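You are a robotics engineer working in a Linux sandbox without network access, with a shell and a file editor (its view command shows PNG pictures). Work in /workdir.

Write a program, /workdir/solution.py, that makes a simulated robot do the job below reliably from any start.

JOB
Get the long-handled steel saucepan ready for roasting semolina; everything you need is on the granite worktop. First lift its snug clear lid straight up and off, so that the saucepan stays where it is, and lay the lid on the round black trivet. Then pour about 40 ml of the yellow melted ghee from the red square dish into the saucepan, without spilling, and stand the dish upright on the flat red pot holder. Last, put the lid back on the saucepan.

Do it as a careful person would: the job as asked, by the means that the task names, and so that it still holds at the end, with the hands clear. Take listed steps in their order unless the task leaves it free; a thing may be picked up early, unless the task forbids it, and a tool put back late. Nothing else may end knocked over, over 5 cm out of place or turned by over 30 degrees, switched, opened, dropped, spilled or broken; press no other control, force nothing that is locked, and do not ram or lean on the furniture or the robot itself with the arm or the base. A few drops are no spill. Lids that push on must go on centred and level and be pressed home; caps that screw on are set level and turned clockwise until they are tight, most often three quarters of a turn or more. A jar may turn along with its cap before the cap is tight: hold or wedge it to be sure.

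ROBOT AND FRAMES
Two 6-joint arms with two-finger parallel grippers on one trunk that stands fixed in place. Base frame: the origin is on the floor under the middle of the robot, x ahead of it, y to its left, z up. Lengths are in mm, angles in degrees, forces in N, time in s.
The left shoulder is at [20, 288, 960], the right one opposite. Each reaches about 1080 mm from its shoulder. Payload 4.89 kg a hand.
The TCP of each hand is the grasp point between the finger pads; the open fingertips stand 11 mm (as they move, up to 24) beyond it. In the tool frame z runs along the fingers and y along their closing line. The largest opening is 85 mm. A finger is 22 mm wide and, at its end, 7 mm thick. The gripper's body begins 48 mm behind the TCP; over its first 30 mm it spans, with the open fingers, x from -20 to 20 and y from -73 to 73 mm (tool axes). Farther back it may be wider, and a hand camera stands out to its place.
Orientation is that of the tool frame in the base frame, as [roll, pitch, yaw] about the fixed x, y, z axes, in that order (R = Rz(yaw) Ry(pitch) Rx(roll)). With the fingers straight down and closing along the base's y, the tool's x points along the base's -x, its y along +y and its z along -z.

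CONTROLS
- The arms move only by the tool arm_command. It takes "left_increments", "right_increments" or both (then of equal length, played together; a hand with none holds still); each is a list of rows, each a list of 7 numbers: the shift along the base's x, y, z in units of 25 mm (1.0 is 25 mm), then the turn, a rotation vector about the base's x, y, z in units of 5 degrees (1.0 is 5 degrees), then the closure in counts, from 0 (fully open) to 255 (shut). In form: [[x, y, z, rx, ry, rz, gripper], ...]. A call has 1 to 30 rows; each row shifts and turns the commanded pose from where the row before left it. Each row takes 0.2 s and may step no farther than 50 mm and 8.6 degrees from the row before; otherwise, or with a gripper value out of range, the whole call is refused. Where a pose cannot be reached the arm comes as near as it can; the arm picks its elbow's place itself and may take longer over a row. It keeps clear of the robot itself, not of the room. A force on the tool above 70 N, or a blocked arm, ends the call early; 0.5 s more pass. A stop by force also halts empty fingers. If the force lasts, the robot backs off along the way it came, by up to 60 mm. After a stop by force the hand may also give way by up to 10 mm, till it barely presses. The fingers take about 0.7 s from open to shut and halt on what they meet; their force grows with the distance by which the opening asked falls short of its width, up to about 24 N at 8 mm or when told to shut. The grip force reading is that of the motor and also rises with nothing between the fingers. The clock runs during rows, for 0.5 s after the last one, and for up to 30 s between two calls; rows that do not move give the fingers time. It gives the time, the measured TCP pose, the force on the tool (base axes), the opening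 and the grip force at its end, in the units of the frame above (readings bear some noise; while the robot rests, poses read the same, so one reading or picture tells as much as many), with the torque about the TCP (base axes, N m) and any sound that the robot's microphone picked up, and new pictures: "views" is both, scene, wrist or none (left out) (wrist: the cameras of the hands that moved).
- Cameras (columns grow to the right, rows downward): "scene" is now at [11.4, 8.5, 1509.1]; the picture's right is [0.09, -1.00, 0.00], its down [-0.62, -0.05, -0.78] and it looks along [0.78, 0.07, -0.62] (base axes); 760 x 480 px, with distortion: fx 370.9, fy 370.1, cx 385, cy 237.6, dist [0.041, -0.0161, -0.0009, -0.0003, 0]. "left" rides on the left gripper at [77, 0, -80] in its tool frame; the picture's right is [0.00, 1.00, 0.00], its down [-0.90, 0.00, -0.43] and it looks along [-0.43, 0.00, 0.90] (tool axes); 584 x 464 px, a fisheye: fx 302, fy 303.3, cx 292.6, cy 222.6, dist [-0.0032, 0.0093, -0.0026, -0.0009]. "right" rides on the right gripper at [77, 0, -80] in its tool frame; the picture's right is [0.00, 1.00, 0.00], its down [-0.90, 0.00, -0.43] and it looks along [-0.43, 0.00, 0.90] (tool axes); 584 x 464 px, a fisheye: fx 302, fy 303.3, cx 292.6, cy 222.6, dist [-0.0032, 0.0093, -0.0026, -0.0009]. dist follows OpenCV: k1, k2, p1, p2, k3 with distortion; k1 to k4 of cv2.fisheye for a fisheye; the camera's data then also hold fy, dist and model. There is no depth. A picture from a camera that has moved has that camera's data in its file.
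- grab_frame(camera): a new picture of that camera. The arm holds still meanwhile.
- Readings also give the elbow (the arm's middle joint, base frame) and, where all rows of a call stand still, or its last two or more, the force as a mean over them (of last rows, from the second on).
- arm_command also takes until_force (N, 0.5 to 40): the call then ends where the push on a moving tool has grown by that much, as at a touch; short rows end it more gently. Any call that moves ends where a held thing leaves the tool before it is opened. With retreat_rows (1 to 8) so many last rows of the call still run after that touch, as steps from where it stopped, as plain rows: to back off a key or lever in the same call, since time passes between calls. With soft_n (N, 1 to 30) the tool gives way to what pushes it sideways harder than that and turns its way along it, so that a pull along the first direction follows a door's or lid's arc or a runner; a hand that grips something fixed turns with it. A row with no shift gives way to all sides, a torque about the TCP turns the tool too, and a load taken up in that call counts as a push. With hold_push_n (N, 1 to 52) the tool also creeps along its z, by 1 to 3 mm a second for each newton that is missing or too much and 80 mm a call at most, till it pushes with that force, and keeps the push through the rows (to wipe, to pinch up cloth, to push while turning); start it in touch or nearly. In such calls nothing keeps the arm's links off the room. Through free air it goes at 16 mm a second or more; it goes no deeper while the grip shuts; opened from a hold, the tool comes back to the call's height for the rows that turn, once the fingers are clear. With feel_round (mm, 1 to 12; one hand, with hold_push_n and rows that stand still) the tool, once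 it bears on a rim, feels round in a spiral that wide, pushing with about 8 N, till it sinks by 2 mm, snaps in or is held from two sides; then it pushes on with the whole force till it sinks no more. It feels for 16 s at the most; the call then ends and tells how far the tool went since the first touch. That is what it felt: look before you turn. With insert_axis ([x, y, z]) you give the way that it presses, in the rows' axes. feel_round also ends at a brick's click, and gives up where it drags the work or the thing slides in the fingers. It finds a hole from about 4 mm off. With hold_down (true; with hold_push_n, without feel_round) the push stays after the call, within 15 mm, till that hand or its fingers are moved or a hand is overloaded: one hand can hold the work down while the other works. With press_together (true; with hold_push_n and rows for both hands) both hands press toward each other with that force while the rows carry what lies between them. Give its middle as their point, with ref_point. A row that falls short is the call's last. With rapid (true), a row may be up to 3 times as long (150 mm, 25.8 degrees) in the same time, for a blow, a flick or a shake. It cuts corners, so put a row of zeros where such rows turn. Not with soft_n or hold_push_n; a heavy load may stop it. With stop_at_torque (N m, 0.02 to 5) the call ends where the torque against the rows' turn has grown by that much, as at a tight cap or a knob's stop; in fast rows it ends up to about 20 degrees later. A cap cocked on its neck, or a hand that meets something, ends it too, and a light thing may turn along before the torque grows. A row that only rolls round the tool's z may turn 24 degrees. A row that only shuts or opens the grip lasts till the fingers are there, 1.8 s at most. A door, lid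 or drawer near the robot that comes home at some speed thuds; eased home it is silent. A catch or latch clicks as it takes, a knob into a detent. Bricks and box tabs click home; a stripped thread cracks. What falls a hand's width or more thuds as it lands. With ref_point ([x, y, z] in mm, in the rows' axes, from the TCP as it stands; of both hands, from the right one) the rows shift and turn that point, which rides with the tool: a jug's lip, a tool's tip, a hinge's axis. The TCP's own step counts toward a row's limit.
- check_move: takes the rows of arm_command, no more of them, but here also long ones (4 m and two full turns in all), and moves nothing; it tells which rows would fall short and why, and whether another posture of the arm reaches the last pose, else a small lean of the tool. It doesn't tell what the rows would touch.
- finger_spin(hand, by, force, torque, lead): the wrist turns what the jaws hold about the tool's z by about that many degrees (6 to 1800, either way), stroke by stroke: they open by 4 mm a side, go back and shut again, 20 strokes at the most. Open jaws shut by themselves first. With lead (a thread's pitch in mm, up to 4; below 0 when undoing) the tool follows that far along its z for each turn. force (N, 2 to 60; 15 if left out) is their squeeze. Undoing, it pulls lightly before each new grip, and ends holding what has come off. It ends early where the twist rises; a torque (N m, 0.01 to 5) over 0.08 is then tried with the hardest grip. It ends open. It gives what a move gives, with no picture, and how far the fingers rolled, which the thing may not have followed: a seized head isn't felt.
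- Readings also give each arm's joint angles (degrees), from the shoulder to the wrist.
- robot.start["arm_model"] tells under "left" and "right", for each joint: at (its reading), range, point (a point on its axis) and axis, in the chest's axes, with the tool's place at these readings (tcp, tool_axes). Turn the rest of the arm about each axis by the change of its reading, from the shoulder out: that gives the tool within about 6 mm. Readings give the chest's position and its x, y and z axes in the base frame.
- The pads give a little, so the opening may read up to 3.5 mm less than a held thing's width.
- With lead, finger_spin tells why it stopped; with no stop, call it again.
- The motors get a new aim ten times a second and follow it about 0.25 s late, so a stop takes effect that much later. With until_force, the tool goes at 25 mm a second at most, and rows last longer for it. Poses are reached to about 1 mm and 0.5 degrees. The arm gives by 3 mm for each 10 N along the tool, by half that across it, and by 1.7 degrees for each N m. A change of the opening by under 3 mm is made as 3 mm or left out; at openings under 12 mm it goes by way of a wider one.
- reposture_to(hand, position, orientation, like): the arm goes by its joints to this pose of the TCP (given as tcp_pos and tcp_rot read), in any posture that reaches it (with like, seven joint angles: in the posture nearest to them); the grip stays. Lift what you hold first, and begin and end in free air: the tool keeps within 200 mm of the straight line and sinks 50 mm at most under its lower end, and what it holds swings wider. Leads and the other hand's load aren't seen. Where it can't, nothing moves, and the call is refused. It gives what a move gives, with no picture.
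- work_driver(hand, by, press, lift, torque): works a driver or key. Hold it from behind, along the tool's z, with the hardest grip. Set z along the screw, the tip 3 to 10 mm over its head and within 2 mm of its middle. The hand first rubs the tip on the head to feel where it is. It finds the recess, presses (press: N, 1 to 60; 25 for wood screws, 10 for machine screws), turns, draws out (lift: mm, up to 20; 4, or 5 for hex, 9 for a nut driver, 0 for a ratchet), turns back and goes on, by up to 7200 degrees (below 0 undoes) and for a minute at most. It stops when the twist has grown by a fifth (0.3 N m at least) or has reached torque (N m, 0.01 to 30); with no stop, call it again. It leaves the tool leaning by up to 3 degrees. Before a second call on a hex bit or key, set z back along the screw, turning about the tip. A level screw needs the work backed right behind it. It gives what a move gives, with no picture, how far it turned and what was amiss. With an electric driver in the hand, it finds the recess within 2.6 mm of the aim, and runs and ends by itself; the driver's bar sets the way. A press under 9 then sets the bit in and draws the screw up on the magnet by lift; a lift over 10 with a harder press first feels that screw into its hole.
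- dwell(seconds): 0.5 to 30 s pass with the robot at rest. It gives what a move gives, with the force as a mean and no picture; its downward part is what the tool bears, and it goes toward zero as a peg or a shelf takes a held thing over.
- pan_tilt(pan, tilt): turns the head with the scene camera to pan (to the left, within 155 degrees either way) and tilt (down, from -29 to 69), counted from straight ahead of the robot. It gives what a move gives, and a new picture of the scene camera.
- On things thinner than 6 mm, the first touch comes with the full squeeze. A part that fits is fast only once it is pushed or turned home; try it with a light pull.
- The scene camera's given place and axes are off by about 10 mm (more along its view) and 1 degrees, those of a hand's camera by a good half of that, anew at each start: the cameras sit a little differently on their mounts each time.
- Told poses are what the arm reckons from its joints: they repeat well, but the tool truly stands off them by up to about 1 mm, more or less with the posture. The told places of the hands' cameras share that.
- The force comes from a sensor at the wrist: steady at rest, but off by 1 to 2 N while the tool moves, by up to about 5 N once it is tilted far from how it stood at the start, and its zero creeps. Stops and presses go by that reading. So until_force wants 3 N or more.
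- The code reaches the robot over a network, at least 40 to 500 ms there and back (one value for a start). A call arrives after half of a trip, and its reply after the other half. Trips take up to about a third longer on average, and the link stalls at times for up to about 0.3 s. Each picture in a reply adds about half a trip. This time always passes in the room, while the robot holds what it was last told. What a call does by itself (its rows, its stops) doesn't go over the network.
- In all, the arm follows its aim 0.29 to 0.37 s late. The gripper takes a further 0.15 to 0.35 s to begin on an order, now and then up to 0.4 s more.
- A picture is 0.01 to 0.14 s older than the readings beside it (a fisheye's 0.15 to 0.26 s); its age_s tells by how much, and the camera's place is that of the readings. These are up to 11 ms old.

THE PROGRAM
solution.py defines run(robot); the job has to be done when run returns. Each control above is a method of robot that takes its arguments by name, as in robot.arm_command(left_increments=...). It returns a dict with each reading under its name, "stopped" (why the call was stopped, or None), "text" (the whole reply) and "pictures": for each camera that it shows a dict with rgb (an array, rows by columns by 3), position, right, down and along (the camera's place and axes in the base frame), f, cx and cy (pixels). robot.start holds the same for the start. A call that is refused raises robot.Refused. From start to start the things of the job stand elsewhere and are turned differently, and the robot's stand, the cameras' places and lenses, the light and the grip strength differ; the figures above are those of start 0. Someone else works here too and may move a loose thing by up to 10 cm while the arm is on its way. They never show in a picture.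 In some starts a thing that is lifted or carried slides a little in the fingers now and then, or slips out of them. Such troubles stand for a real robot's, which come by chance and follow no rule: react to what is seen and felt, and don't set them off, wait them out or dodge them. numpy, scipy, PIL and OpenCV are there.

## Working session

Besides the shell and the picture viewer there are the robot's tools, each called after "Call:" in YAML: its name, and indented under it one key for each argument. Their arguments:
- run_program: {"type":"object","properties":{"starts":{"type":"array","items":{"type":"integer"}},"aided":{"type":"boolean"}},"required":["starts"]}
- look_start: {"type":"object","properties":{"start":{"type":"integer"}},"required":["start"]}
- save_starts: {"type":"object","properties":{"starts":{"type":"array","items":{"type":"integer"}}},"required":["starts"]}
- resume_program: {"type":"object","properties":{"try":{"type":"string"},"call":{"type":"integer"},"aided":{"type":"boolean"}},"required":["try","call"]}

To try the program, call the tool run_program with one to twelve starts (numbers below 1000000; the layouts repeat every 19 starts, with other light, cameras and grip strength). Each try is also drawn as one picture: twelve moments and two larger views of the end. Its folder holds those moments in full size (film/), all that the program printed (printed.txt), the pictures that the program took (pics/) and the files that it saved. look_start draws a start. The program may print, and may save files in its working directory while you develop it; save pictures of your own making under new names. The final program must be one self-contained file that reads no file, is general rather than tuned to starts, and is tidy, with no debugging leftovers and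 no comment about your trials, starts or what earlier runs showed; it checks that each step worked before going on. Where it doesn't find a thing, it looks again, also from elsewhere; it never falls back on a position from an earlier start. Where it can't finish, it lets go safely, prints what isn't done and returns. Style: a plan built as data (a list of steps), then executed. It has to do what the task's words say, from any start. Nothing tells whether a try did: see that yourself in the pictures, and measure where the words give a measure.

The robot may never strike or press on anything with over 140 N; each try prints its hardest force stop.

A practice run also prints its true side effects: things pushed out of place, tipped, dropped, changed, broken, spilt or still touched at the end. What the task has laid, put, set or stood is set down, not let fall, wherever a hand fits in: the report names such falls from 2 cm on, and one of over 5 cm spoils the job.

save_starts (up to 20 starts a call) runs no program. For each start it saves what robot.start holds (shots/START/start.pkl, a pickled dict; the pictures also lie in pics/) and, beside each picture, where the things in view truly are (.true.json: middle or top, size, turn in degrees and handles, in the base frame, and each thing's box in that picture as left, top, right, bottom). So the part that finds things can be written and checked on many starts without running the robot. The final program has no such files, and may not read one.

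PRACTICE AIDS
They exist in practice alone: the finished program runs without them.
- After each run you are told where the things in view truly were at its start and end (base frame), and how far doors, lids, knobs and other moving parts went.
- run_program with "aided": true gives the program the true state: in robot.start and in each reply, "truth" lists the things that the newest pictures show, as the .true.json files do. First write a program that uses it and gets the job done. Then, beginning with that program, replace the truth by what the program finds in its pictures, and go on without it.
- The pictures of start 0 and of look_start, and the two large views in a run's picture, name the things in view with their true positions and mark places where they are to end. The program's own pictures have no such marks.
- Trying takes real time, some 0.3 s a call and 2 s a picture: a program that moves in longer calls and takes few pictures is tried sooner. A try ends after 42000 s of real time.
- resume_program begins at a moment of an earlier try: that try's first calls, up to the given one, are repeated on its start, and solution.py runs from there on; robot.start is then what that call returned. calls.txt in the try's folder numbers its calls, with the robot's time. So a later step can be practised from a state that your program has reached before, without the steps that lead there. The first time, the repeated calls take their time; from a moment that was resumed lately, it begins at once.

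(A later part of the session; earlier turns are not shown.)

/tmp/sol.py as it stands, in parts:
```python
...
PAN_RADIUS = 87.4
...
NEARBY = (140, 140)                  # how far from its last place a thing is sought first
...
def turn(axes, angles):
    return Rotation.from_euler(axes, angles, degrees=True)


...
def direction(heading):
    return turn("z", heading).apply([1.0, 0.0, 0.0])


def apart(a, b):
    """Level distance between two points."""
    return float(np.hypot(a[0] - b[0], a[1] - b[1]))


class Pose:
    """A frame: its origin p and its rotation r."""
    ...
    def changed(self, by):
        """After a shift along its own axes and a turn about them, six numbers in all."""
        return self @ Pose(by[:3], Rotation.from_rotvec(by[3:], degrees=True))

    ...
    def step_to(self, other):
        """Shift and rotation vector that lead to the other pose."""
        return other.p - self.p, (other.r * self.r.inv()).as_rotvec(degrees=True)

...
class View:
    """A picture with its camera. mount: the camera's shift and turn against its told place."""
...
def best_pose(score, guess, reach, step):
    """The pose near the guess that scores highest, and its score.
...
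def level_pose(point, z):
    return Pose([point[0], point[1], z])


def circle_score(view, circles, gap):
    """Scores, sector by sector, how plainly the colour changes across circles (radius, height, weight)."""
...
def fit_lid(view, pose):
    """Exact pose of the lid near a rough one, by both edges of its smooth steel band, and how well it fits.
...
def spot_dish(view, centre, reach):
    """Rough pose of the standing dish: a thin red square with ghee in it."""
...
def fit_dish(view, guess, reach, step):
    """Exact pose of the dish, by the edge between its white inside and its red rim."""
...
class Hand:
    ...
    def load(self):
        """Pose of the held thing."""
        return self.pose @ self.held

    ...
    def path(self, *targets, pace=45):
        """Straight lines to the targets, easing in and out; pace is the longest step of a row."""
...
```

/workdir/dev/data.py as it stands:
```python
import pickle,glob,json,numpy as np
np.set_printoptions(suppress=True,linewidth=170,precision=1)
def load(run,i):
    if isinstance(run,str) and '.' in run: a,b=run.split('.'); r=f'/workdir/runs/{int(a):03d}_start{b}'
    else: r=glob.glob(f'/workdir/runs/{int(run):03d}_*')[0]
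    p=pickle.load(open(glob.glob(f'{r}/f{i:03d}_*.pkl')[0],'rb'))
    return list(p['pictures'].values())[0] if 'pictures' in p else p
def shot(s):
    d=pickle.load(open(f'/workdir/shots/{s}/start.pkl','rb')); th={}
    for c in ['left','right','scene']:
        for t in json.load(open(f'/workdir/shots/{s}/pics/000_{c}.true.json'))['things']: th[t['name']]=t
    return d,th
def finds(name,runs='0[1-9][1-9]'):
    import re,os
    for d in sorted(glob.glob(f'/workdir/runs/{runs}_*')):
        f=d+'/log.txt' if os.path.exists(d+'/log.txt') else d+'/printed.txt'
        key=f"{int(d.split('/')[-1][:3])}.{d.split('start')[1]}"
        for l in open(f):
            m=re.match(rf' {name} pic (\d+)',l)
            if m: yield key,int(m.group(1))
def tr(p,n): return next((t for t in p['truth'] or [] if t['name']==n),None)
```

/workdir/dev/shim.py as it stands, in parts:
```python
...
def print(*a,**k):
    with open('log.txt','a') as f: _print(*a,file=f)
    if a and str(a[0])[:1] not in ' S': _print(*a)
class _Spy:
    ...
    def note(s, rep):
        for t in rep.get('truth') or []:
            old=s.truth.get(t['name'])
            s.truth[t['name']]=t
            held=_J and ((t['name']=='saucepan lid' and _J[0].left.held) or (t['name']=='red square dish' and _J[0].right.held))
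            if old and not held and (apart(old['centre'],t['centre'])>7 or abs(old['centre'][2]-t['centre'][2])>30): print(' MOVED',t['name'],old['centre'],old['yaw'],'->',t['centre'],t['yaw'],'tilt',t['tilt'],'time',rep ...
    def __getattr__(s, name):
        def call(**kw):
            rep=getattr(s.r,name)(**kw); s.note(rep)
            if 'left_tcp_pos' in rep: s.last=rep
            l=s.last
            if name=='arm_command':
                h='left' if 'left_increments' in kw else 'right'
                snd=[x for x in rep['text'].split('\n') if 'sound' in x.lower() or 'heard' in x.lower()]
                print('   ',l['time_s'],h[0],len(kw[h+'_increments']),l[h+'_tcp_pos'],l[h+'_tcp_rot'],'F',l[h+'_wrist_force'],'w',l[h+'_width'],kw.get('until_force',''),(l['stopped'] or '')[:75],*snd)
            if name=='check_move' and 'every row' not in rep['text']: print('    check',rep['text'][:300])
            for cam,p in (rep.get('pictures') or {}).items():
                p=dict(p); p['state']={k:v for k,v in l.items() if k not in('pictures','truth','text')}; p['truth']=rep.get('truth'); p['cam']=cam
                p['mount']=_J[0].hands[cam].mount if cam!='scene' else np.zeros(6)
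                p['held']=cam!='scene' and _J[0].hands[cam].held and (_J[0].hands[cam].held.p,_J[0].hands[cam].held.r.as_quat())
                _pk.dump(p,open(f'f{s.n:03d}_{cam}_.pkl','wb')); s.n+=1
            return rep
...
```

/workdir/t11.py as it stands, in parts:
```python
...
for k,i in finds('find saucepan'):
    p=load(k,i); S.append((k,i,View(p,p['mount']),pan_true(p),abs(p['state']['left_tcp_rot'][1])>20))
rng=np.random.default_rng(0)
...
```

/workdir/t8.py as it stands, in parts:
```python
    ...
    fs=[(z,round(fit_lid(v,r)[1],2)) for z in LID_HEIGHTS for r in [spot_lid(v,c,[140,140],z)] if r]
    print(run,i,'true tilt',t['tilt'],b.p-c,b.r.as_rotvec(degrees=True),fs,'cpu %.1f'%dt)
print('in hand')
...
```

```bash
cd /workdir; cat > t20.py <<'E'
import sys,time,re,glob; sys.path.insert(0,'dev'); sys.path.insert(0,'/tmp')
from data import *
from sol import *
rng=np.random.default_rng(int(sys.argv[1]))
RIM=[(PAN_RADIUS,0,1.0),(PAN_RADIUS-13,0,-0.35)]
R=[]
for n,(k,i) in enumerate(finds('find saucepan','01[34]')):
    if n%2!=int(sys.argv[1]): continue
    p=load(k,i); v=View(p,p['mount']); t=tr(p,'saucepan')
    if not t or (not k.startswith('14') and rng.random()<0.5): continue
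    c=np.array(t['centre'])-83*direction(t['yaw']); side=p['state']['left_width']>60
    t0=time.process_time(); sc=circle_score(v,RIM,1.0)
    a,s=best_pose(sc,level_pose(c+[*rng.uniform(-20,20,2),0],995),NEARBY,[2,2]); dt=time.process_time()-t0
    b=best_pose(circle_score(v,RIM[:1],0.8),a,[4,4],[.5,.5])[0]
    def far(place):
        q=place(np.zeros((1,3)))[:,0]; return sc(place).mean(1)*(np.hypot(*(q-c)[:,:2].T)>9)
    f,fs=best_pose(far,level_pose(c,995),NEARBY,[2.5,2.5])
    R.append([side,*(a.p-c)[:2],*(b.p-c)[:2],s,fs,s-fs,dt])
    if max(abs(np.array(R[-1][1:5])))>(4.5 if side else 1.9): print(k,i,np.round(R[-1],2).tolist())
R=np.array(R); np.set_printoptions(precision=2)
for s in (0,1):
    r=R[R[:,0]==s][:,1:]; print('side' if s else 'glass',len(r)); print(r.min(0),r.mean(0),r.max(0),sep='\n')
E
python t20.py 0 > /tmp/a.txt & python t20.py 1; wait; cat /tmp/a.txt
```

```text
14.114 41 [0.0, 2.49, 0.62, 2.51, 0.61, 0.48, 0.33, 0.14, 1.58]
glass 19
[-1.47 -1.34 -1.06 -1.25  0.4   0.29  0.06  1.36]
[0.47 0.27 0.51 0.24 0.47 0.33 0.14 1.54]
[2.49 1.25 2.51 1.23 0.53 0.37 0.21 1.74]
side 13
[-1.55  0.39 -1.45  0.49  0.31  0.26  0.03  1.35]
[-0.54  2.12 -0.33  1.9   0.37  0.28  0.08  1.46]
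[0.86 4.2  1.   3.81 0.43 0.32 0.14 1.61]
14.114 42 [0.0, 2.4, -0.09, 2.2, 0.01, 0.44, 0.33, 0.11, 1.65]
14.119 31 [1.0, -1.4, 5.37, -1.24, 5.03, 0.31, 0.29, 0.03, 1.48]
14.120 24 [1.0, -1.32, 6.79, -1.06, 5.78, 0.36, 0.33, 0.03, 1.5]
14.121 42 [0.0, 4.97, -0.86, 0.02, 0.31, 0.39, 0.34, 0.05, 1.62]
glass 18
[-0.72 -0.86 -0.72 -0.38  0.39  0.31  0.05  1.44]
[0.81 0.19 0.52 0.27 0.47 0.33 0.14 1.57]
[4.97 1.41 2.2  1.35 0.56 0.36 0.23 1.66]
side 15
[-2.08 -1.05 -2.1  -1.27  0.31  0.25  0.03  1.37]
[-0.37  1.9  -0.14  1.64  0.38  0.29  0.09  1.53]
[2.03 6.79 1.92 5.78 0.44 0.33 0.14 1.74]
```

```bash
cd /workdir; cat > t21.py <<'E'
import sys,time,re,glob; sys.path.insert(0,'dev'); sys.path.insert(0,'/tmp')
from data import *
from sol import *
rng=np.random.default_rng(0)
def fd2(view,centre,reach):
    rough = spot_dish(view, centre, reach)
    return rough and fit_dish(view, rough, [12, 12, 9, 0, 0, 9], [2, 2, 3, 1, 1, 3])
R=[]
for n,(k,i) in enumerate(finds('find dish','01[1234]')):
    if n%2!=int(sys.argv[1]): continue
    p=load(k,i); v=View(p,p['mount']); t=tr(p,'red square dish')
    if not t: continue
    c=np.array(t['centre'])+[0,0,25.3]; onh=c[2]>958
    if not onh and rng.random()<0.75: continue
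    for rep in range(2 if onh else 1):
        g=c+[*rng.uniform(-12,12,2),0]; r=spot_dish(v,g,NEARBY); row=[onh,apart(r.p,c),abs((r.yaw-t['yaw']+45)%90-45)]
        for f in (find_dish,fd2):
            t0=time.process_time(); d=f(v,g,NEARBY); row+=[apart(d.p,c),abs(d.p[2]-c[2]),d.tilt] if d else [99,99,99]
        R.append(row+[time.process_time()-t0])
        if max(row[3],row[6])>3 or max(row[5],row[8])>2: print(k,i,np.round(row,1).tolist())
R=np.array(R); np.set_printoptions(precision=2)
for s in (0,1):
    r=R[R[:,0]==s][:,1:]; print('holder' if s else 'top',len(r)); print(r.mean(0),r.max(0),sep='\n')
E
python t21.py 0 > /tmp/a.txt & python t21.py 1; wait; cat /tmp/a.txt
```

```text
11.2 32 [1.0, 7.2, 0.0, 3.7, 0.9, 3.7, 0.6, 0.4, 1.1]
14.117 32 [1.0, 11.4, 5.3, 10.1, 7.8, 11.5, 0.2, 0.5, 1.2]
top 15
[2.61 0.51 0.79 0.81 0.16 0.78 0.81 0.16 0.54]
[3.99 1.74 1.83 4.27 0.33 1.83 4.26 0.32 0.61]
holder 86
[4.89 3.33 0.99 0.74 1.18 0.84 0.65 1.03 0.54]
[11.36 10.97 10.07  7.8  11.48  2.28  3.41  1.29  0.67]
11.2 39 [1.0, 5.0, 6.8, 3.9, 0.9, 4.1, 0.5, 0.4, 1.2]
11.2 39 [1.0, 5.0, 5.6, 3.9, 0.9, 4.1, 0.5, 0.4, 1.2]
11.2 45 [1.0, 6.8, 11.8, 4.7, 2.5, 5.1, 0.7, 0.6, 1.1]
11.2 45 [1.0, 8.7, 5.4, 4.7, 2.5, 5.1, 0.7, 0.6, 1.1]
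top 28
[2.44 0.81 1.01 1.17 0.2  1.01 1.17 0.2  0.52]
[4.21 2.87 2.91 4.78 0.78 2.91 4.78 0.78 0.64]
holder 38
[6.16 4.66 1.41 0.76 1.41 1.02 0.63 1.04 0.55]
[11.67 11.82  4.66  2.55  5.1   1.91  1.59  1.29  0.63]
```

```bash
cd /workdir; cat > t22.py <<'E'
import sys,time,re,glob; sys.path.insert(0,'dev'); sys.path.insert(0,'/tmp')
from data import *
from sol import *
rng=np.random.default_rng(0); bad=tot=0; S=[]
for n,(k,i) in enumerate(finds('held left','01[34]')):
    if n%2!=int(sys.argv[1]): continue
    p=load(k,i); v=View(p,p['mount']); t=tr(p,'saucepan lid'); st=p['state']
    g=Pose(st['left_tcp_pos'],turn('xyz',st['left_tcp_rot']))@Pose(p['held'][0],Rotation.from_quat(p['held'][1]))
    fs=[fit_lid(v,g.changed([*rng.uniform(-1.5,1.5,2),rng.uniform(-2,5),*rng.uniform(-1.5,1.5,2),0])) for _ in range(4)]
    b,bs=max(fs,key=lambda f:f[1]); S.append(bs)
    for f,s in fs:
        d,r=b.step_to(f); tot+=1
        if np.linalg.norm(r[:2])>1.2 or np.linalg.norm(d)>1.5: bad+=1; print(k,i,round(bs,2),round(s,2),d,r,'true tilt',t['tilt'],round(b.tilt,1))
print(bad,tot,min(S))
E
python t22.py 0 > /tmp/a.txt & python t22.py 1; wait; cat /tmp/a.txt
```

```text
13.104 19 0.67 0.63 [0.6 0.5 0. ] [-0.6  2.2  0. ] true tilt 0 0.5
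13.105 20 0.64 0.59 [0.3 0.1 0.2] [-0.1  2.3 -0. ] true tilt 0 0.3
13.105 20 0.64 0.6 [0.2 0.3 0. ] [-0.2  2.2  0. ] true tilt 0 0.3
13.106 20 0.68 0.59 [0.4 0.6 0. ] [-0.5  2.4 -0. ] true tilt 1 0.3
13.107 19 0.68 0.48 [-1.6 -3.8 -7.8] [-1.9 -5.1  0.2] true tilt 1 0.3
13.107 35 0.72 0.71 [-0.5 -1.7 -0.2] [ 1.3 -0.6  0. ] true tilt 1 1.4
14.119 19 0.59 0.56 [ 1.  -0.5  0.3] [0.4 3.  0. ] true tilt 1 0.5
7 192 0.58554607629776
13.105 33 0.69 0.69 [0.5 1.5 0.1] [-1.4  0.5  0. ] true tilt 1 1.3
13.105 33 0.69 0.69 [0.5 1.6 0.2] [-1.4  0.6  0. ] true tilt 1 1.3
13.106 37 0.72 0.54 [ 0.4 -0.9  3.8] [ 3.7 -0.6  0.1] true tilt 1 0.5
14.119 46 0.6 0.59 [0.8 1.4 0.3] [-1.2  0.7 -0. ] true tilt 0 1.2
14.119 46 0.6 0.59 [0.9 1.4 0.3] [-1.3  0.8 -0. ] true tilt 0 1.2
5 192 0.5688822865486145
```

```bash
cd /workdir; for d in runs/014_*; do grep -h -A1 ' l [0-9]* .* w 8[45].* 8 ' $d/log.txt | grep -v '^--' | python3 -c "
import sys,re
L=[re.search(r'\[(.*?)\] \[.*?\] F \[(.*?)\]',l).groups() for l in sys.stdin]
v=[(eval(a)[2],eval(b)[2]) for a,b in L]
print('$d',*[f'z {a[0]}->{b[0]} dF {b[1]-a[1]:.1f} |' for a,b in zip(v[::2],v[1::2])])"; done
```

```text
runs/014_start114 z 1041.2->1043.0 dF 5.4 | z 974.4->974.8 dF 3.0 |
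runs/014_start115 z 1041.7->1042.0 dF 0.1 | z 974.7->974.8 dF -0.3 |
runs/014_start116 z 1042.3->1042.5 dF 0.3 | z 973.9->974.1 dF -0.2 |
runs/014_start117 z 1041.7->1041.6 dF 1.3 | z 974.0->974.1 dF 0.6 |
runs/014_start118 z 1042.4->1042.6 dF 0.8 | z 974.2->974.4 dF 0.2 |
runs/014_start119 z 1041.8->1042.0 dF 0.0 | z 974.1->974.4 dF 1.9 |
runs/014_start120 z 1041.8->1041.9 dF 0.6 | z 974.1->974.5 dF 3.2 |
runs/014_start121 z 1041.0->1042.1 dF -1.3 | z 973.5->973.8 dF 3.6 |
runs/014_start122 z 1040.9->1041.4 dF 1.6 | z 973.7->974.1 dF 1.9 |
runs/014_start123 z 1041.3->1042.1 dF -0.3 | z 973.6->973.8 dF 1.9 |
runs/014_start124 z 1042.3->1042.4 dF -0.1 | z 974.5->974.5 dF 0.6 |
runs/014_start125 z 1041.9->1042.2 dF 0.6 | z 974.2->974.4 dF 0.1 |
```

```bash
cd /workdir; cat dev/p1.py
```

```text
"""Lid off the saucepan, 40 ml of ghee in, dish onto the pot holder, lid back on.

The left hand moves the lid by its knob. The right hand holds the dish by one wall and pours over
a corner; the amount is measured by the level of the ghee in the dish. Lengths are in mm, angles
in degrees, volumes in ml.
"""
from collections import namedtuple
from contextlib import suppress
from itertools import chain, combinations, product

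import cv2
import numpy as np
from scipy.ndimage import gaussian_filter1d
from scipy.optimize import brentq, least_squares, minimize
from scipy.spatial.transform import Rotation

# ---------------------------------------------------------------- measures of the things

WORKTOP_Z = 900.0
TRIVET_TOP_Z = WORKTOP_Z + 18
HOLDER_TOP_Z = WORKTOP_Z + 12
HOLDER_HALF_WIDTH = 89.0
PAN_RIM_Z = WORKTOP_Z + 95
PAN_RADIUS = 87.4
PAN_RIM = [(PAN_RADIUS, 0, 1.0), (PAN_RADIUS - 13, 0, -0.7)]     # an edge, and none just inside it
HANDLE_END = 257.0                   # from the middle of the pan

# The lid's frame lies in the middle of its outer edge.
LID_RADIUS = 90.0
LID_BAND = [(LID_RADIUS, 0, 1.0), (82, 3, 0.5), (86, 1.5, -1.0)]     # two edges, and none between them
LID_SKIRT = 11.0
LID_SEATED_Z = WORKTOP_Z + 97
KNOB_TOP = 47.0
KNOB_WIDTH = 41.0
LID_WEIGHT = 3.2
LID_HEIGHTS = (LID_SEATED_Z, TRIVET_TOP_Z + LID_SKIRT, WORKTOP_Z + LID_SKIRT)

# The dish's frame lies in the middle of its rim; its walls are a rounded square that narrows downward.
DISH_HEIGHT = 51.7
DISH_DEPTH = 48.0
DISH_HALF_WIDTH = 50.2               # inside, at the rim
DISH_WALL = 3.6
DISH_SLOPE = 0.194
DISH_SQUARENESS = 4.85

# ---------------------------------------------------------------- how the job is done

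ATTEMPTS = 4
WORK_CENTRE, WORK_REACH = np.array([700.0, 0.0, WORKTOP_Z]), (290, 700)
NEARBY = (140, 140)                  # how far from its last place a thing is sought first
TRAVEL_Z = WORKTOP_Z + 182           # of a tool whose load clears the saucepan
PARKING_PLACE = np.array([480.0, 520.0, 1200.0])
OPEN, AJAR, SHUT = 0, 160, 255
SAFE_SLIDE = 5.0                     # of the knob in the fingers

# A stand is the distance, heading and lean from which a hand camera looks at a place.
CALIBRATION_PLACE = np.array([640.0, 330.0, WORKTOP_Z + 50])
CALIBRATION_STANDS = [(290, 65, -12), (330, 0, 0), (290, -65, -12), (270, 0, 22)]
SIDE_STAND = (520, -72, 35)

PORTION, PORTION_SLACK = 40.0, 4.5
CLINGING = 22.5                      # what the level shows over and above the pool behind the lip
LIP_HEADING, LIP_RADIUS = 135.0, 63.7
LIP_OFFSET = 22.0                    # past the middle of the pan, so that the dish can dip into it
POURING_HEADINGS = (-8, 0, 8, 16, 24, 32, -16, -24)
OUTWARD = np.array([0.7, 0.7, 0.0])   # from the right shoulder toward the saucepan
STEEPEST_TILT = 72.0
DRAIN_TIME = 2.5

LID_FIT = 0.48                       # the least score of a true lid
SECTORS = 48                         # into which a circle in a picture is divided
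UP = np.array([0.0, 0.0, 1.0])


class Fault(Exception):
    """A step did not go as it should."""


# ---------------------------------------------------------------- geometry

def turn(axes, angles):
    return Rotation.from_euler(axes, angles, degrees=True)


def heading_of(vector):
    return float(np.degrees(np.arctan2(vector[1], vector[0])))


def direction(heading):
    return turn("z", heading).apply([1.0, 0.0, 0.0])


def apart(a, b):
    """Level distance between two points."""
    return float(np.hypot(a[0] - b[0], a[1] - b[1]))


class Pose:
    """A frame: its origin p and its rotation r."""

    def __init__(self, p=(0, 0, 0), r=None):
        self.p = np.array(p, float)
        self.r = Rotation.identity() if r is None else r

    def __matmul__(self, other):
        return Pose(self.apply(other.p), self.r * other.r)

    def inv(self):
        return Pose(-self.r.inv().apply(self.p), self.r.inv())

    def apply(self, points):
        return np.asarray(points, float) @ self.r.as_matrix().T + self.p

    def moved(self, shift):
        return Pose(self.p + shift, self.r)

    def changed(self, by):
        """After a shift along its own axes and a turn about them, six numbers in all."""
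        return self @ Pose(by[:3], Rotation.from_rotvec(by[3:], degrees=True))

    def unturned(self):
        return Pose(self.p)

    def at_height(self, z):
        return Pose([self.p[0], self.p[1], z], self.r)

    def step_to(self, other):
        """Shift and rotation vector that lead to the other pose."""
        return other.p - self.p, (other.r * self.r.inv()).as_rotvec(degrees=True)

    @property
    def tilt(self):
        return float(np.degrees(np.arccos(np.clip(self.r.apply(UP)[2], -1, 1))))

    @property
    def yaw(self):
        return heading_of(self.r.apply([1.0, 0.0, 0.0]))


def square_norm(points, squareness=DISH_SQUARENESS):
    """Half the width of the rounded square (squareness 2: circle) through each point."""
    return (abs(points[..., 0]) ** squareness + abs(points[..., 1]) ** squareness) ** (1 / squareness)


def unit_ring(count, squareness=2.0):
    angles = np.linspace(0, 2 * np.pi, count, endpoint=False)
    points = np.stack([np.cos(angles), np.sin(angles), 0 * angles], -1)
    return points / square_norm(points, squareness)[:, None]


def level_grid(centre, reach, step):
    """Points on a level rectangle around the centre; rows run along x, columns along y."""
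    x, y = np.meshgrid(*(np.arange(-r, r + step / 2, step) for r in np.broadcast_to(reach, 2)), indexing="ij")
    return np.stack([x, y, 0 * x], -1) + centre


# The tool in the frames of the things that it holds, and parts of the hand in the tool's frame.
DOWN = turn("xyz", [180, 0, 180])
KNOB_GRIP = Pose([0, 0, KNOB_TOP - 2.5], DOWN)
WALL_GRIP = Pose([0, -DISH_HALF_WIDTH - DISH_WALL / 2, 0],
                 turn("x", np.degrees(np.arctan(DISH_SLOPE))) * DOWN) @ Pose([0, 0, 3])
CAMERA_PLACE = np.array([77.0, 0.0, -80.0])
CAMERA_AIM = turn("y", -20).apply(UP)
HAND_CORNERS = [*product((-11, 11), (-14, 14), [24]), *product((-20, 20), (-60, 60), [-48]),
                *product((55, 100), (-25, 25), [-55])]


# ---------------------------------------------------------------- pictures

class View:
    """A picture with its camera. mount: the camera's shift and turn against its told place."""

    def __init__(self, picture, mount=(0, 0, 0, 0, 0, 0)):
        axes = np.column_stack([picture["right"], picture["down"], picture["along"]])
        told = Pose(picture["position"], Rotation.from_matrix(axes))
        self.camera = told.changed(mount)
        self.focal = np.array([picture["f"], picture.get("fy", picture["f"])])
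        self.centre = np.array([picture["cx"], picture["cy"]])
        self.dist = np.append(picture.get("dist", []), np.zeros(5))
        self.fisheye = picture.get("model") == "fisheye"
        self.rgb = np.asarray(picture["rgb"], np.float32)

    def _stretch(self, angle):
        k, a = self.dist, angle * angle
        return 1 + a * (k[0] + a * (k[1] + a * (k[2] + a * k[3])))

    def pixels(self, points):
        x, y, z = np.moveaxis(self.camera.inv().apply(points), -1, 0)
        off_axis = np.maximum(np.hypot(x, y), 1e-9)
        angle = np.arctan2(off_axis, z)
        if self.fisheye:
            scale = angle * self._stretch(angle) / off_axis
            x, y = x * scale, y * scale
        else:
            k, z = self.dist, np.maximum(z, 0.3 * off_axis)
            x, y = x / z, y / z
            r = x * x + y * y
            scale = 1 + r * (k[0] + r * (k[1] + r * k[4]))
            x, y = (x * scale + 2 * k[2] * x * y + k[3] * (r + 2 * x * x),
                    y * scale + 2 * k[3] * x * y + k[2] * (r + 2 * y * y))
        return np.where((angle < 1.02)[..., None], np.stack([x, y], -1) * self.focal + self.centre, -9.0)

    def rays(self, pixels):
        """Directions in the base frame of a hand camera's pixels."""
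        xy = (pixels - self.centre) / self.focal
        radius = angle = np.maximum(np.linalg.norm(xy, axis=-1, keepdims=True), 1e-9)
        for _ in range(4):
            angle = radius / self._stretch(angle)
        return self.camera.r.apply(np.hstack([xy * np.sin(angle) / radius, np.cos(angle)]))

    def sample(self, image, points):
        """The image's values at points of the room; NaN outside the picture."""
        pixels = self.pixels(points).astype(np.float32)
        table = pixels.reshape(pixels.shape[0], -1, 2)
        values = cv2.remap(image, table, None, cv2.INTER_LINEAR, borderValue=(np.nan,) * 4)
        return values.reshape(pixels.shape[:-1] + image.shape[2:])

    def tones(self, blur=0.5):
        """Logarithms of the colours, whose differences don't depend on the exposure."""
        return np.log(cv2.GaussianBlur(self.rgb, (0, 0), blur) + 20)

    def excess(self, channel, over, blur=0.7):
        """By how much one colour channel outweighs another, from -1 to 1."""
        rgb = cv2.GaussianBlur(self.rgb, (0, 0), blur)
        return (rgb[..., channel] - rgb[..., over]) / (rgb[..., channel] + rgb[..., over] + 15)


def meet_plane(origin, rays, frame):
    """Where rays meet the xy plane of a frame, in that frame."""
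    origin, rays = frame.inv().apply(origin), frame.r.inv().apply(rays)
    return origin - rays * (origin[2] / rays[:, 2:])


# ---------------------------------------------------------------- calibration of a hand camera

def match_patches(first, second, slack, half=14):
    """Pairs of places where patches of two top views of the worktop look alike."""
    pairs, border = [], half + slack
    for i, j in product(range(border, len(first) - border, 20), repeat=2):
        patch = first[i - half:i + half + 1, j - half:j + half + 1]
        if patch.std() < 0.015:
            continue
        around = second[i - border:i + border + 1, j - border:j + border + 1]
        match = cv2.matchTemplate(around, patch, cv2.TM_CCOEFF_NORMED)
        a, b = np.unravel_index(match.argmax(), match.shape)
        if match[a, b] < 0.8 or not (0 < a < 2 * slack and 0 < b < 2 * slack):
            continue
        before, after = match[[a - 1, a], [b, b - 1]], match[[a + 1, a], [b, b + 1]]
        bend = before + after - 2 * match[a, b]
        if bend.max() < -0.02:
            pairs.append([[i, j], np.array([i + a, j + b]) - slack + (before - after) / (2 * bend)])
    return np.array(pairs, float).reshape(-1, 2, 2)


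def calibrate_mount(pictures, centre):
    """The mount with which the granite's speckles coincide in pictures from several sides."""
    worktop = Pose([0, 0, WORKTOP_Z])
    grid = level_grid([centre[0], centre[1], WORKTOP_Z], 260, 1.0)
    mount = np.zeros(6)
    for slack in (24, 4):
        views = [View(picture, mount) for picture in pictures]
        tops = [view.sample(view.tones()[..., 1].copy(), grid) for view in views]
        tops = [np.nan_to_num(cv2.GaussianBlur(t, (0, 0), 1) - cv2.GaussianBlur(t, (0, 0), 6)) for t in tops]
        sightings = []
        for pair in combinations(range(len(views)), 2):
            places = match_patches(tops[pair[0]], tops[pair[1]], slack)
            points = np.pad(places, [(0, 0), (0, 0), (0, 1)]) + grid[0, 0]
            if len(points):
                sightings.append([(k, views[k].camera.r.inv().apply(views[k].rays(views[k].pixels(p))))
                                  for k, p in zip(pair, points.swapaxes(0, 1))])

        def misfit(change):
            cameras = [view.camera.changed(change) for view in views]
            places = [[meet_plane(cameras[k].p, cameras[k].r.apply(rays), worktop) for k, rays in pair]
                      for pair in sightings]
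            return np.concatenate([(a - b)[:, :2].ravel() for a, b in places]
                                  + [(mount + change) / [20, 20, 20, 2, 2, 2]])

        fit = least_squares(misfit, np.zeros(6), loss="soft_l1", f_scale=0.5)
        fit = least_squares(misfit, fit.x, loss="cauchy", f_scale=0.5)
        mount = mount + fit.x
    if np.sum(abs(fit.fun) < 0.7) < max(150, 0.6 * len(fit.fun)):
        raise Fault("the pictures of the worktop don't match")
    return mount


# ---------------------------------------------------------------- finding things

def search_grid(reach, step):
    ticks = [np.arange(-r, r + s / 2, s) if r else [0.0] for r, s in zip(reach, step)]
    return np.stack(np.meshgrid(*ticks), -1).reshape(-1, len(ticks))


def best_pose(score, guess, reach, step):
    """The pose near the guess that scores highest, and its score.

    reach and step give the search grid along and about the guess's own axes; axes with no step stay
    as they are. score gets a function that puts points of the thing's frame into the room for each
    pose under test.
    """
    reach, step = (np.pad(np.array(values, float), (0, 6 - len(values))) for values in (reach, step))

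    def rate(changes):
        turns = Rotation.from_rotvec(changes[:, 3:], degrees=True).as_matrix().swapaxes(1, 2)
        scores = score(lambda points: guess.apply(points @ turns + changes[:, None, :3]))
        return scores.reshape(len(changes), -1).mean(1)

    grid = search_grid(reach, step)
    start = grid[np.concatenate([rate(grid[i:i + 1000]) for i in range(0, len(grid), 1000)]).argmax()]
    moves = np.diag(step)[step > 0]
    simplex = np.vstack([np.zeros(len(moves)), np.eye(len(moves))])
    polish = minimize(lambda by: -rate((start + by @ moves)[None])[0], simplex[0], method="Nelder-Mead",
                      options={"initial_simplex": simplex, "xatol": 0.03, "fatol": 0.001})
    return guess.changed(start + polish.x @ moves), -polish.fun


def capped_mean(values, low, high):
    """Mean over the last axis in which no single value counts much, and unseen ones count as 0."""
    return np.clip(np.nan_to_num(values), low, high).mean(-1)


def level_pose(point, z):
    return Pose([point[0], point[1], z])


def circle_score(view, circles, gap):
    """Scores, sector by sector, how plainly the colour changes across circles (radius, height, weight)."""
    tones, ring = view.tones(), unit_ring(3 * SECTORS)
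    colours = tones + 2 * (tones - tones.mean(-1, keepdims=True))

    def score(place):
        total = 0
        for radius, height, weight in circles:
            outer, inner = (view.sample(colours, place(ring * (radius + side) + height * UP)) for side in (gap, -gap))
            change = np.nan_to_num(np.linalg.norm((outer - inner).reshape(-1, SECTORS, 3, 3).mean(2), axis=-1))
            total = total + weight * change / (change + 0.3)
        return total

    return score


def steel_score(view):
    """Scores how much cooler in colour and smoother than the granite around it a disc is."""
    tones, ring = view.tones(), unit_ring(36)
    grey = tones.mean(-1)
    cool = cv2.GaussianBlur(tones[..., 2] - tones[..., 0] + 0.25 * grey, (0, 0), 1.5)
    pattern = abs(grey - cv2.GaussianBlur(grey, (0, 0), 2))
    disc = ring * np.resize([20, 55, 40, 55], 36)[:, None]

    def score(place):
        cooler = view.sample(cool, place(disc)) - view.sample(cool, place(110 * ring))
        rougher = view.sample(pattern, place(disc)) - 0.07
        return 2 * capped_mean(cooler, -0.15, 0.15) - 4 * capped_mean(rougher, -0.1, 0.08)

    return score


def find_trivet(view, centre, reach):
    """A black ring with bars on the bright worktop."""
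    grey, ring, steel = view.tones(0.6).mean(-1), unit_ring(48), steel_score(view)

    def score(place):
        darker = view.sample(grey, place(98 * ring)) - view.sample(grey, place(86 * ring))
        return capped_mean(darker, -0.8, 0.8) - steel(place)

    pose, total = best_pose(score, level_pose(centre, TRIVET_TOP_Z - 2), reach, [6, 6])
    return pose.at_height(TRIVET_TOP_Z) if total > 0.5 else None


def spot_lid_at(view, centre, reach, z):
    """Rough place and score of a lid at this height: a steel band around dark glass and a darker knob."""
    grey, ring, steel = view.tones(0.8).mean(-1), unit_ring(36), steel_score(view)
    knob = np.vstack([7 * unit_ring(4), 15 * unit_ring(8)]) + (KNOB_TOP - 3) * UP

    def score(place):
        around, band, glass = (view.sample(grey, place(radius * ring + height * UP))
                               for radius, height in ((102, 0), (86, 1), (72, 6)))
        knob_tone = np.median(np.nan_to_num(view.sample(grey, place(knob)), nan=9), -1, keepdims=True)
        return (capped_mean(band - glass, -0.6, 0.4) + capped_mean(around - glass, -0.6, 0.4)
                + capped_mean(band - knob_tone, -0.3, 0.3) + (steel(place) if z == LID_SEATED_Z else 0))

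    return best_pose(score, level_pose(centre, z), reach, [6, 6])


def spot_lid(view, centre, reach):
    """Rough place of the lid on the pan, the trivet or the worktop."""
    spots = (spot_lid_at(view, centre, reach, z) for z in LID_HEIGHTS)
    return next((pose for pose, total in spots if total > 0.4), None)


def has_knob(view, lid):
    """Whether the whole top of the knob shows darker than the steel band, as on no other round thing."""
    grey = view.tones(0.8).mean(-1)
    top = view.sample(grey, lid.apply(level_grid((KNOB_TOP - 3) * UP, 9, 3)))
    band = view.sample(grey, lid.apply(86 * unit_ring(36)[None] + UP))
    return np.median(np.nan_to_num(band)) - np.percentile(np.nan_to_num(top, nan=9), 90) > 0.25


def fit_lid(view, pose):
    """Exact pose of the lid near a rough one, by both edges of its smooth steel band, and how well it fits.

    Shifts and tilts seem to move the band's sectors in and out in five patterns; all their mixtures are tried.
    """
    ring, eye = unit_ring(3 * SECTORS), view.camera.p
    offsets = np.arange(-28, 28.1, 0.25)
    for reach, step, gap in (([9, 9, 7, 3, 3], 1.0, 1.2), ([2, 2, 2, 1, 1], 0.33, 0.8)):
        edges = [meet_plane(eye, pose.changed(by).apply(LID_RADIUS * ring[1::3]) - eye, pose) for by in np.eye(6)[:5]]
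        patterns, per_change = np.linalg.qr(np.linalg.norm(edges, axis=-1).T - LID_RADIUS)
        table = circle_score(view, LID_BAND, gap)(lambda points: pose.apply(points + offsets[:, None, None] * ring))
        mixtures = search_grid(reach, [step] * 5) * np.sqrt(SECTORS)
        rows = np.clip(np.rint(4 * (mixtures @ patterns.T - offsets[0])), 0, len(offsets) - 1).astype(int)
        best = mixtures[table[rows, np.arange(SECTORS)].sum(1).argmax()]
        pose = pose.changed([*np.linalg.solve(per_change, best), 0])
    return best_pose(circle_score(view, LID_BAND, 0.7), pose, [], [0.5] * 5)


def find_lid(view, centre, reach):
    """Exact pose of the lid: where it is expected, or else at one of the likeliest spots around."""
    def candidates():
        part = np.divide(reach, 3)
        yield spot_lid_at(view, centre, part, min(LID_HEIGHTS, key=lambda z: abs(z - centre[2])))
        middles = level_grid(centre, 2 * part, 2 * part.min()).reshape(-1, 3)
        spots = [spot_lid_at(view, middle, part, z) for middle, z in product(middles, LID_HEIGHTS)]
        yield from sorted(spots, key=lambda spot: -spot[1])[:10]

    fits = (fit_lid(view, rough) for rough, _ in candidates())
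    return next((lid for lid, fit in fits if fit > LID_FIT and has_knob(view, lid)), None)


def find_pan(view, centre, reach):
    """Middle of the rim of the open saucepan, which may be partly hidden."""
    rough, _ = best_pose(circle_score(view, PAN_RIM, 3), level_pose(centre, PAN_RIM_Z), reach, [5, 5])
    pose, total = best_pose(circle_score(view, PAN_RIM, 1.5), rough, [15, 15], [1.5, 1.5])
    return best_pose(circle_score(view, PAN_RIM[:1], 0.8), pose, [3, 3], [0.5, 0.5])[0] if total > 0.2 else None


def find_handle(view, pan):
    """Heading of the saucepan's handle: a smooth, straight bar that leads away from it."""
    headings = np.arange(-180, 180, 1.0)
    lengths = np.linspace(115, HANDLE_END - 12, 60)
    sideways = np.array([-17.0, -6.0, 0.0, 6.0, 17.0])
    bar = np.stack(np.broadcast_arrays(lengths, sideways[:, None], 0.0), -1)
    points = np.array([Pose(pan.p, turn("z", h)).at_height(PAN_RIM_Z).apply(bar) for h in headings])
    strips = view.sample(view.tones(), points).reshape(len(headings), 5, 6, 10, 3)
    colour, speckle = strips.mean(3), abs(np.diff(strips, axis=3)).mean((3, 4))
    scores = sum(capped_mean(np.linalg.norm(colour[:, inner] - colour[:, outer], axis=-1), 0, 0.5)
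                 + 8 * capped_mean(speckle[:, outer] - speckle[:, 2], -0.04, 0.04) for inner, outer in ((1, 0), (3, 4)))
    return float(headings[np.argmax(scores)])


def spot_dish(view, centre, reach):
    """Rough pose of the standing dish: a thin red square with ghee in it."""
    red, yellow = view.excess(0, 1), view.excess(1, 2)
    floor, ring = level_grid(-40 * UP, 30, 15).reshape(-1, 3), unit_ring(48, DISH_SQUARENESS)

    def ghee(place):
        return capped_mean(view.sample(yellow, place(floor)) - 0.35, 0, 0.2) * 5

    def rim(place):
        inside = np.maximum(view.sample(red, place(43 * ring)), 0)
        return capped_mean(view.sample(red, place((DISH_HALF_WIDTH + DISH_WALL / 2) * ring)) - inside, -0.3, 0.3)

    rough, share = best_pose(ghee, level_pose(centre, WORKTOP_Z + DISH_HEIGHT + 4), reach, [12, 12])
    pose, contrast = best_pose(rim, rough, [42, 42, 0, 0, 0, 42], [3, 3, 0, 0, 0, 6])
    return pose if share > 0.1 and contrast > 0.06 else None


def fit_dish(view, guess, reach, step):
    """Exact pose of the dish, by the edge between its white inside and its red rim."""
    red, ring = view.excess(0, 1, 0.4), unit_ring(180, DISH_SQUARENESS)

    def rim(place):
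        outer, inner = (view.sample(red, place(ring * (DISH_HALF_WIDTH + side))) for side in (1.7, -1.7))
        return capped_mean(outer - inner, -0.1, 0.3)

    pose, _ = best_pose(rim, guess, reach, step)
    green, free = view.rgb[..., 1].copy(), np.eye(6)[np.flatnonzero(step)]
    for window in (3.0, 1.6):
        sizes = DISH_HALF_WIDTH + np.arange(-window, window + 0.1, 0.2)
        profile = view.sample(green, pose.apply(ring[:, None] * sizes[:, None]))
        fall = np.nan_to_num(-gaussian_filter1d(profile, 2, order=1, mode="nearest") / (profile[:, :1] + 30))
        peak = np.maximum(fall - 0.7 * fall.max(1, keepdims=True), 0)
        found = fall.max(1) > 0.015
        if found.sum() < 60:
            return None
        size = peak[found] @ sizes / peak[found].sum(1)
        rays = view.rays(view.pixels(pose.apply(ring[found] * size[:, None])))
        fit = least_squares(lambda by: square_norm(meet_plane(view.camera.p, rays, pose.changed(by @ free)))
                            - DISH_HALF_WIDTH, np.zeros(len(free)), loss="cauchy", f_scale=0.3)
        pose = pose.changed(fit.x @ free)
    return pose if np.sum(abs(fit.fun) < 0.8) > 60 else None


def find_dish(view, centre, reach):
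    """Exact pose of the standing dish."""
    rough = spot_dish(view, centre, reach)
    return rough and fit_dish(view, rough, [3, 3, 12, 0, 0, 3], [1.5, 1.5, 2, 1, 1, 1.5])


def find_holder(view, centre, reach):
    """Middle of the pot holder: a wide, bright red square, which may be partly hidden."""
    red, ring = np.clip((view.excess(0, 1) - 0.3) / 0.2, 0, 1), unit_ring(48, 8.0)
    disc = np.vstack([45 * unit_ring(8), 72 * unit_ring(24)])

    def border(place, gap=4):
        inner, outer = (view.sample(red, place((HOLDER_HALF_WIDTH + side) * ring)) for side in (-gap, gap))
        return capped_mean(inner - outer, -1, 1)

    def patch(place):
        return capped_mean(view.sample(red, place(disc)), 0, 1) + border(place, 12)

    rough, _ = best_pose(patch, level_pose(centre, HOLDER_TOP_Z), reach, [12, 12])
    pose, contrast = best_pose(border, rough, [30, 30, 0, 0, 0, 42], [3, 3, 0, 0, 0, 6])
    return pose if contrast > 0.3 else None


# ---------------------------------------------------------------- the ghee

def ghee_volume(level, up=UP):
    """What the dish holds under a surface at this height over its frame; up is in that frame."""
    points = level_grid(np.zeros(3), 50, 1.0)
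    bottom = np.maximum(-DISH_DEPTH, (square_norm(points) - DISH_HALF_WIDTH) / DISH_SLOPE)
    top = np.minimum((level - points @ up) / up[2], 0)
    return float(np.maximum(top - bottom, 0).sum() / 1000)


def ghee_level(view, dish):
    """Height over the upright dish's frame at which its walls turn from yellow to white."""
    levels = np.arange(-DISH_DEPTH - 1, -12, 0.2)
    points = unit_ring(180, DISH_SQUARENESS) * (DISH_HALF_WIDTH + DISH_SLOPE * levels)[:, None, None]
    up = dish.r.inv().apply(UP)
    points[..., 2] = (levels[:, None] - points @ up) / up[2]
    eye = dish.inv().apply(view.camera.p)
    entry = points + (eye - points) * points[..., 2:] / (points[..., 2:] - eye[2])
    red, _, blue = np.moveaxis(np.nan_to_num(view.sample(view.rgb, dish.apply(points))), -1, 0)
    seen = (square_norm(entry) < DISH_HALF_WIDTH - 3) & (red > 0.5 * np.percentile(red, 80))
    whiteness, gap = blue / (red + 1), 8
    counted = seen[gap:] & seen[:-gap]
    rise = ((whiteness[gap:] - whiteness[:-gap]) * counted).sum(1) / np.maximum(counted.sum(1), 40)
    peak = rise.argmax()
    if rise[peak] < 0.08:
        return None
    weights = np.maximum(rise - 0.6 * rise[peak], 0) * (abs(np.arange(len(rise)) - peak) < 12)
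    return float(np.average((levels[gap:] + levels[:-gap]) / 2, weights=weights))
```

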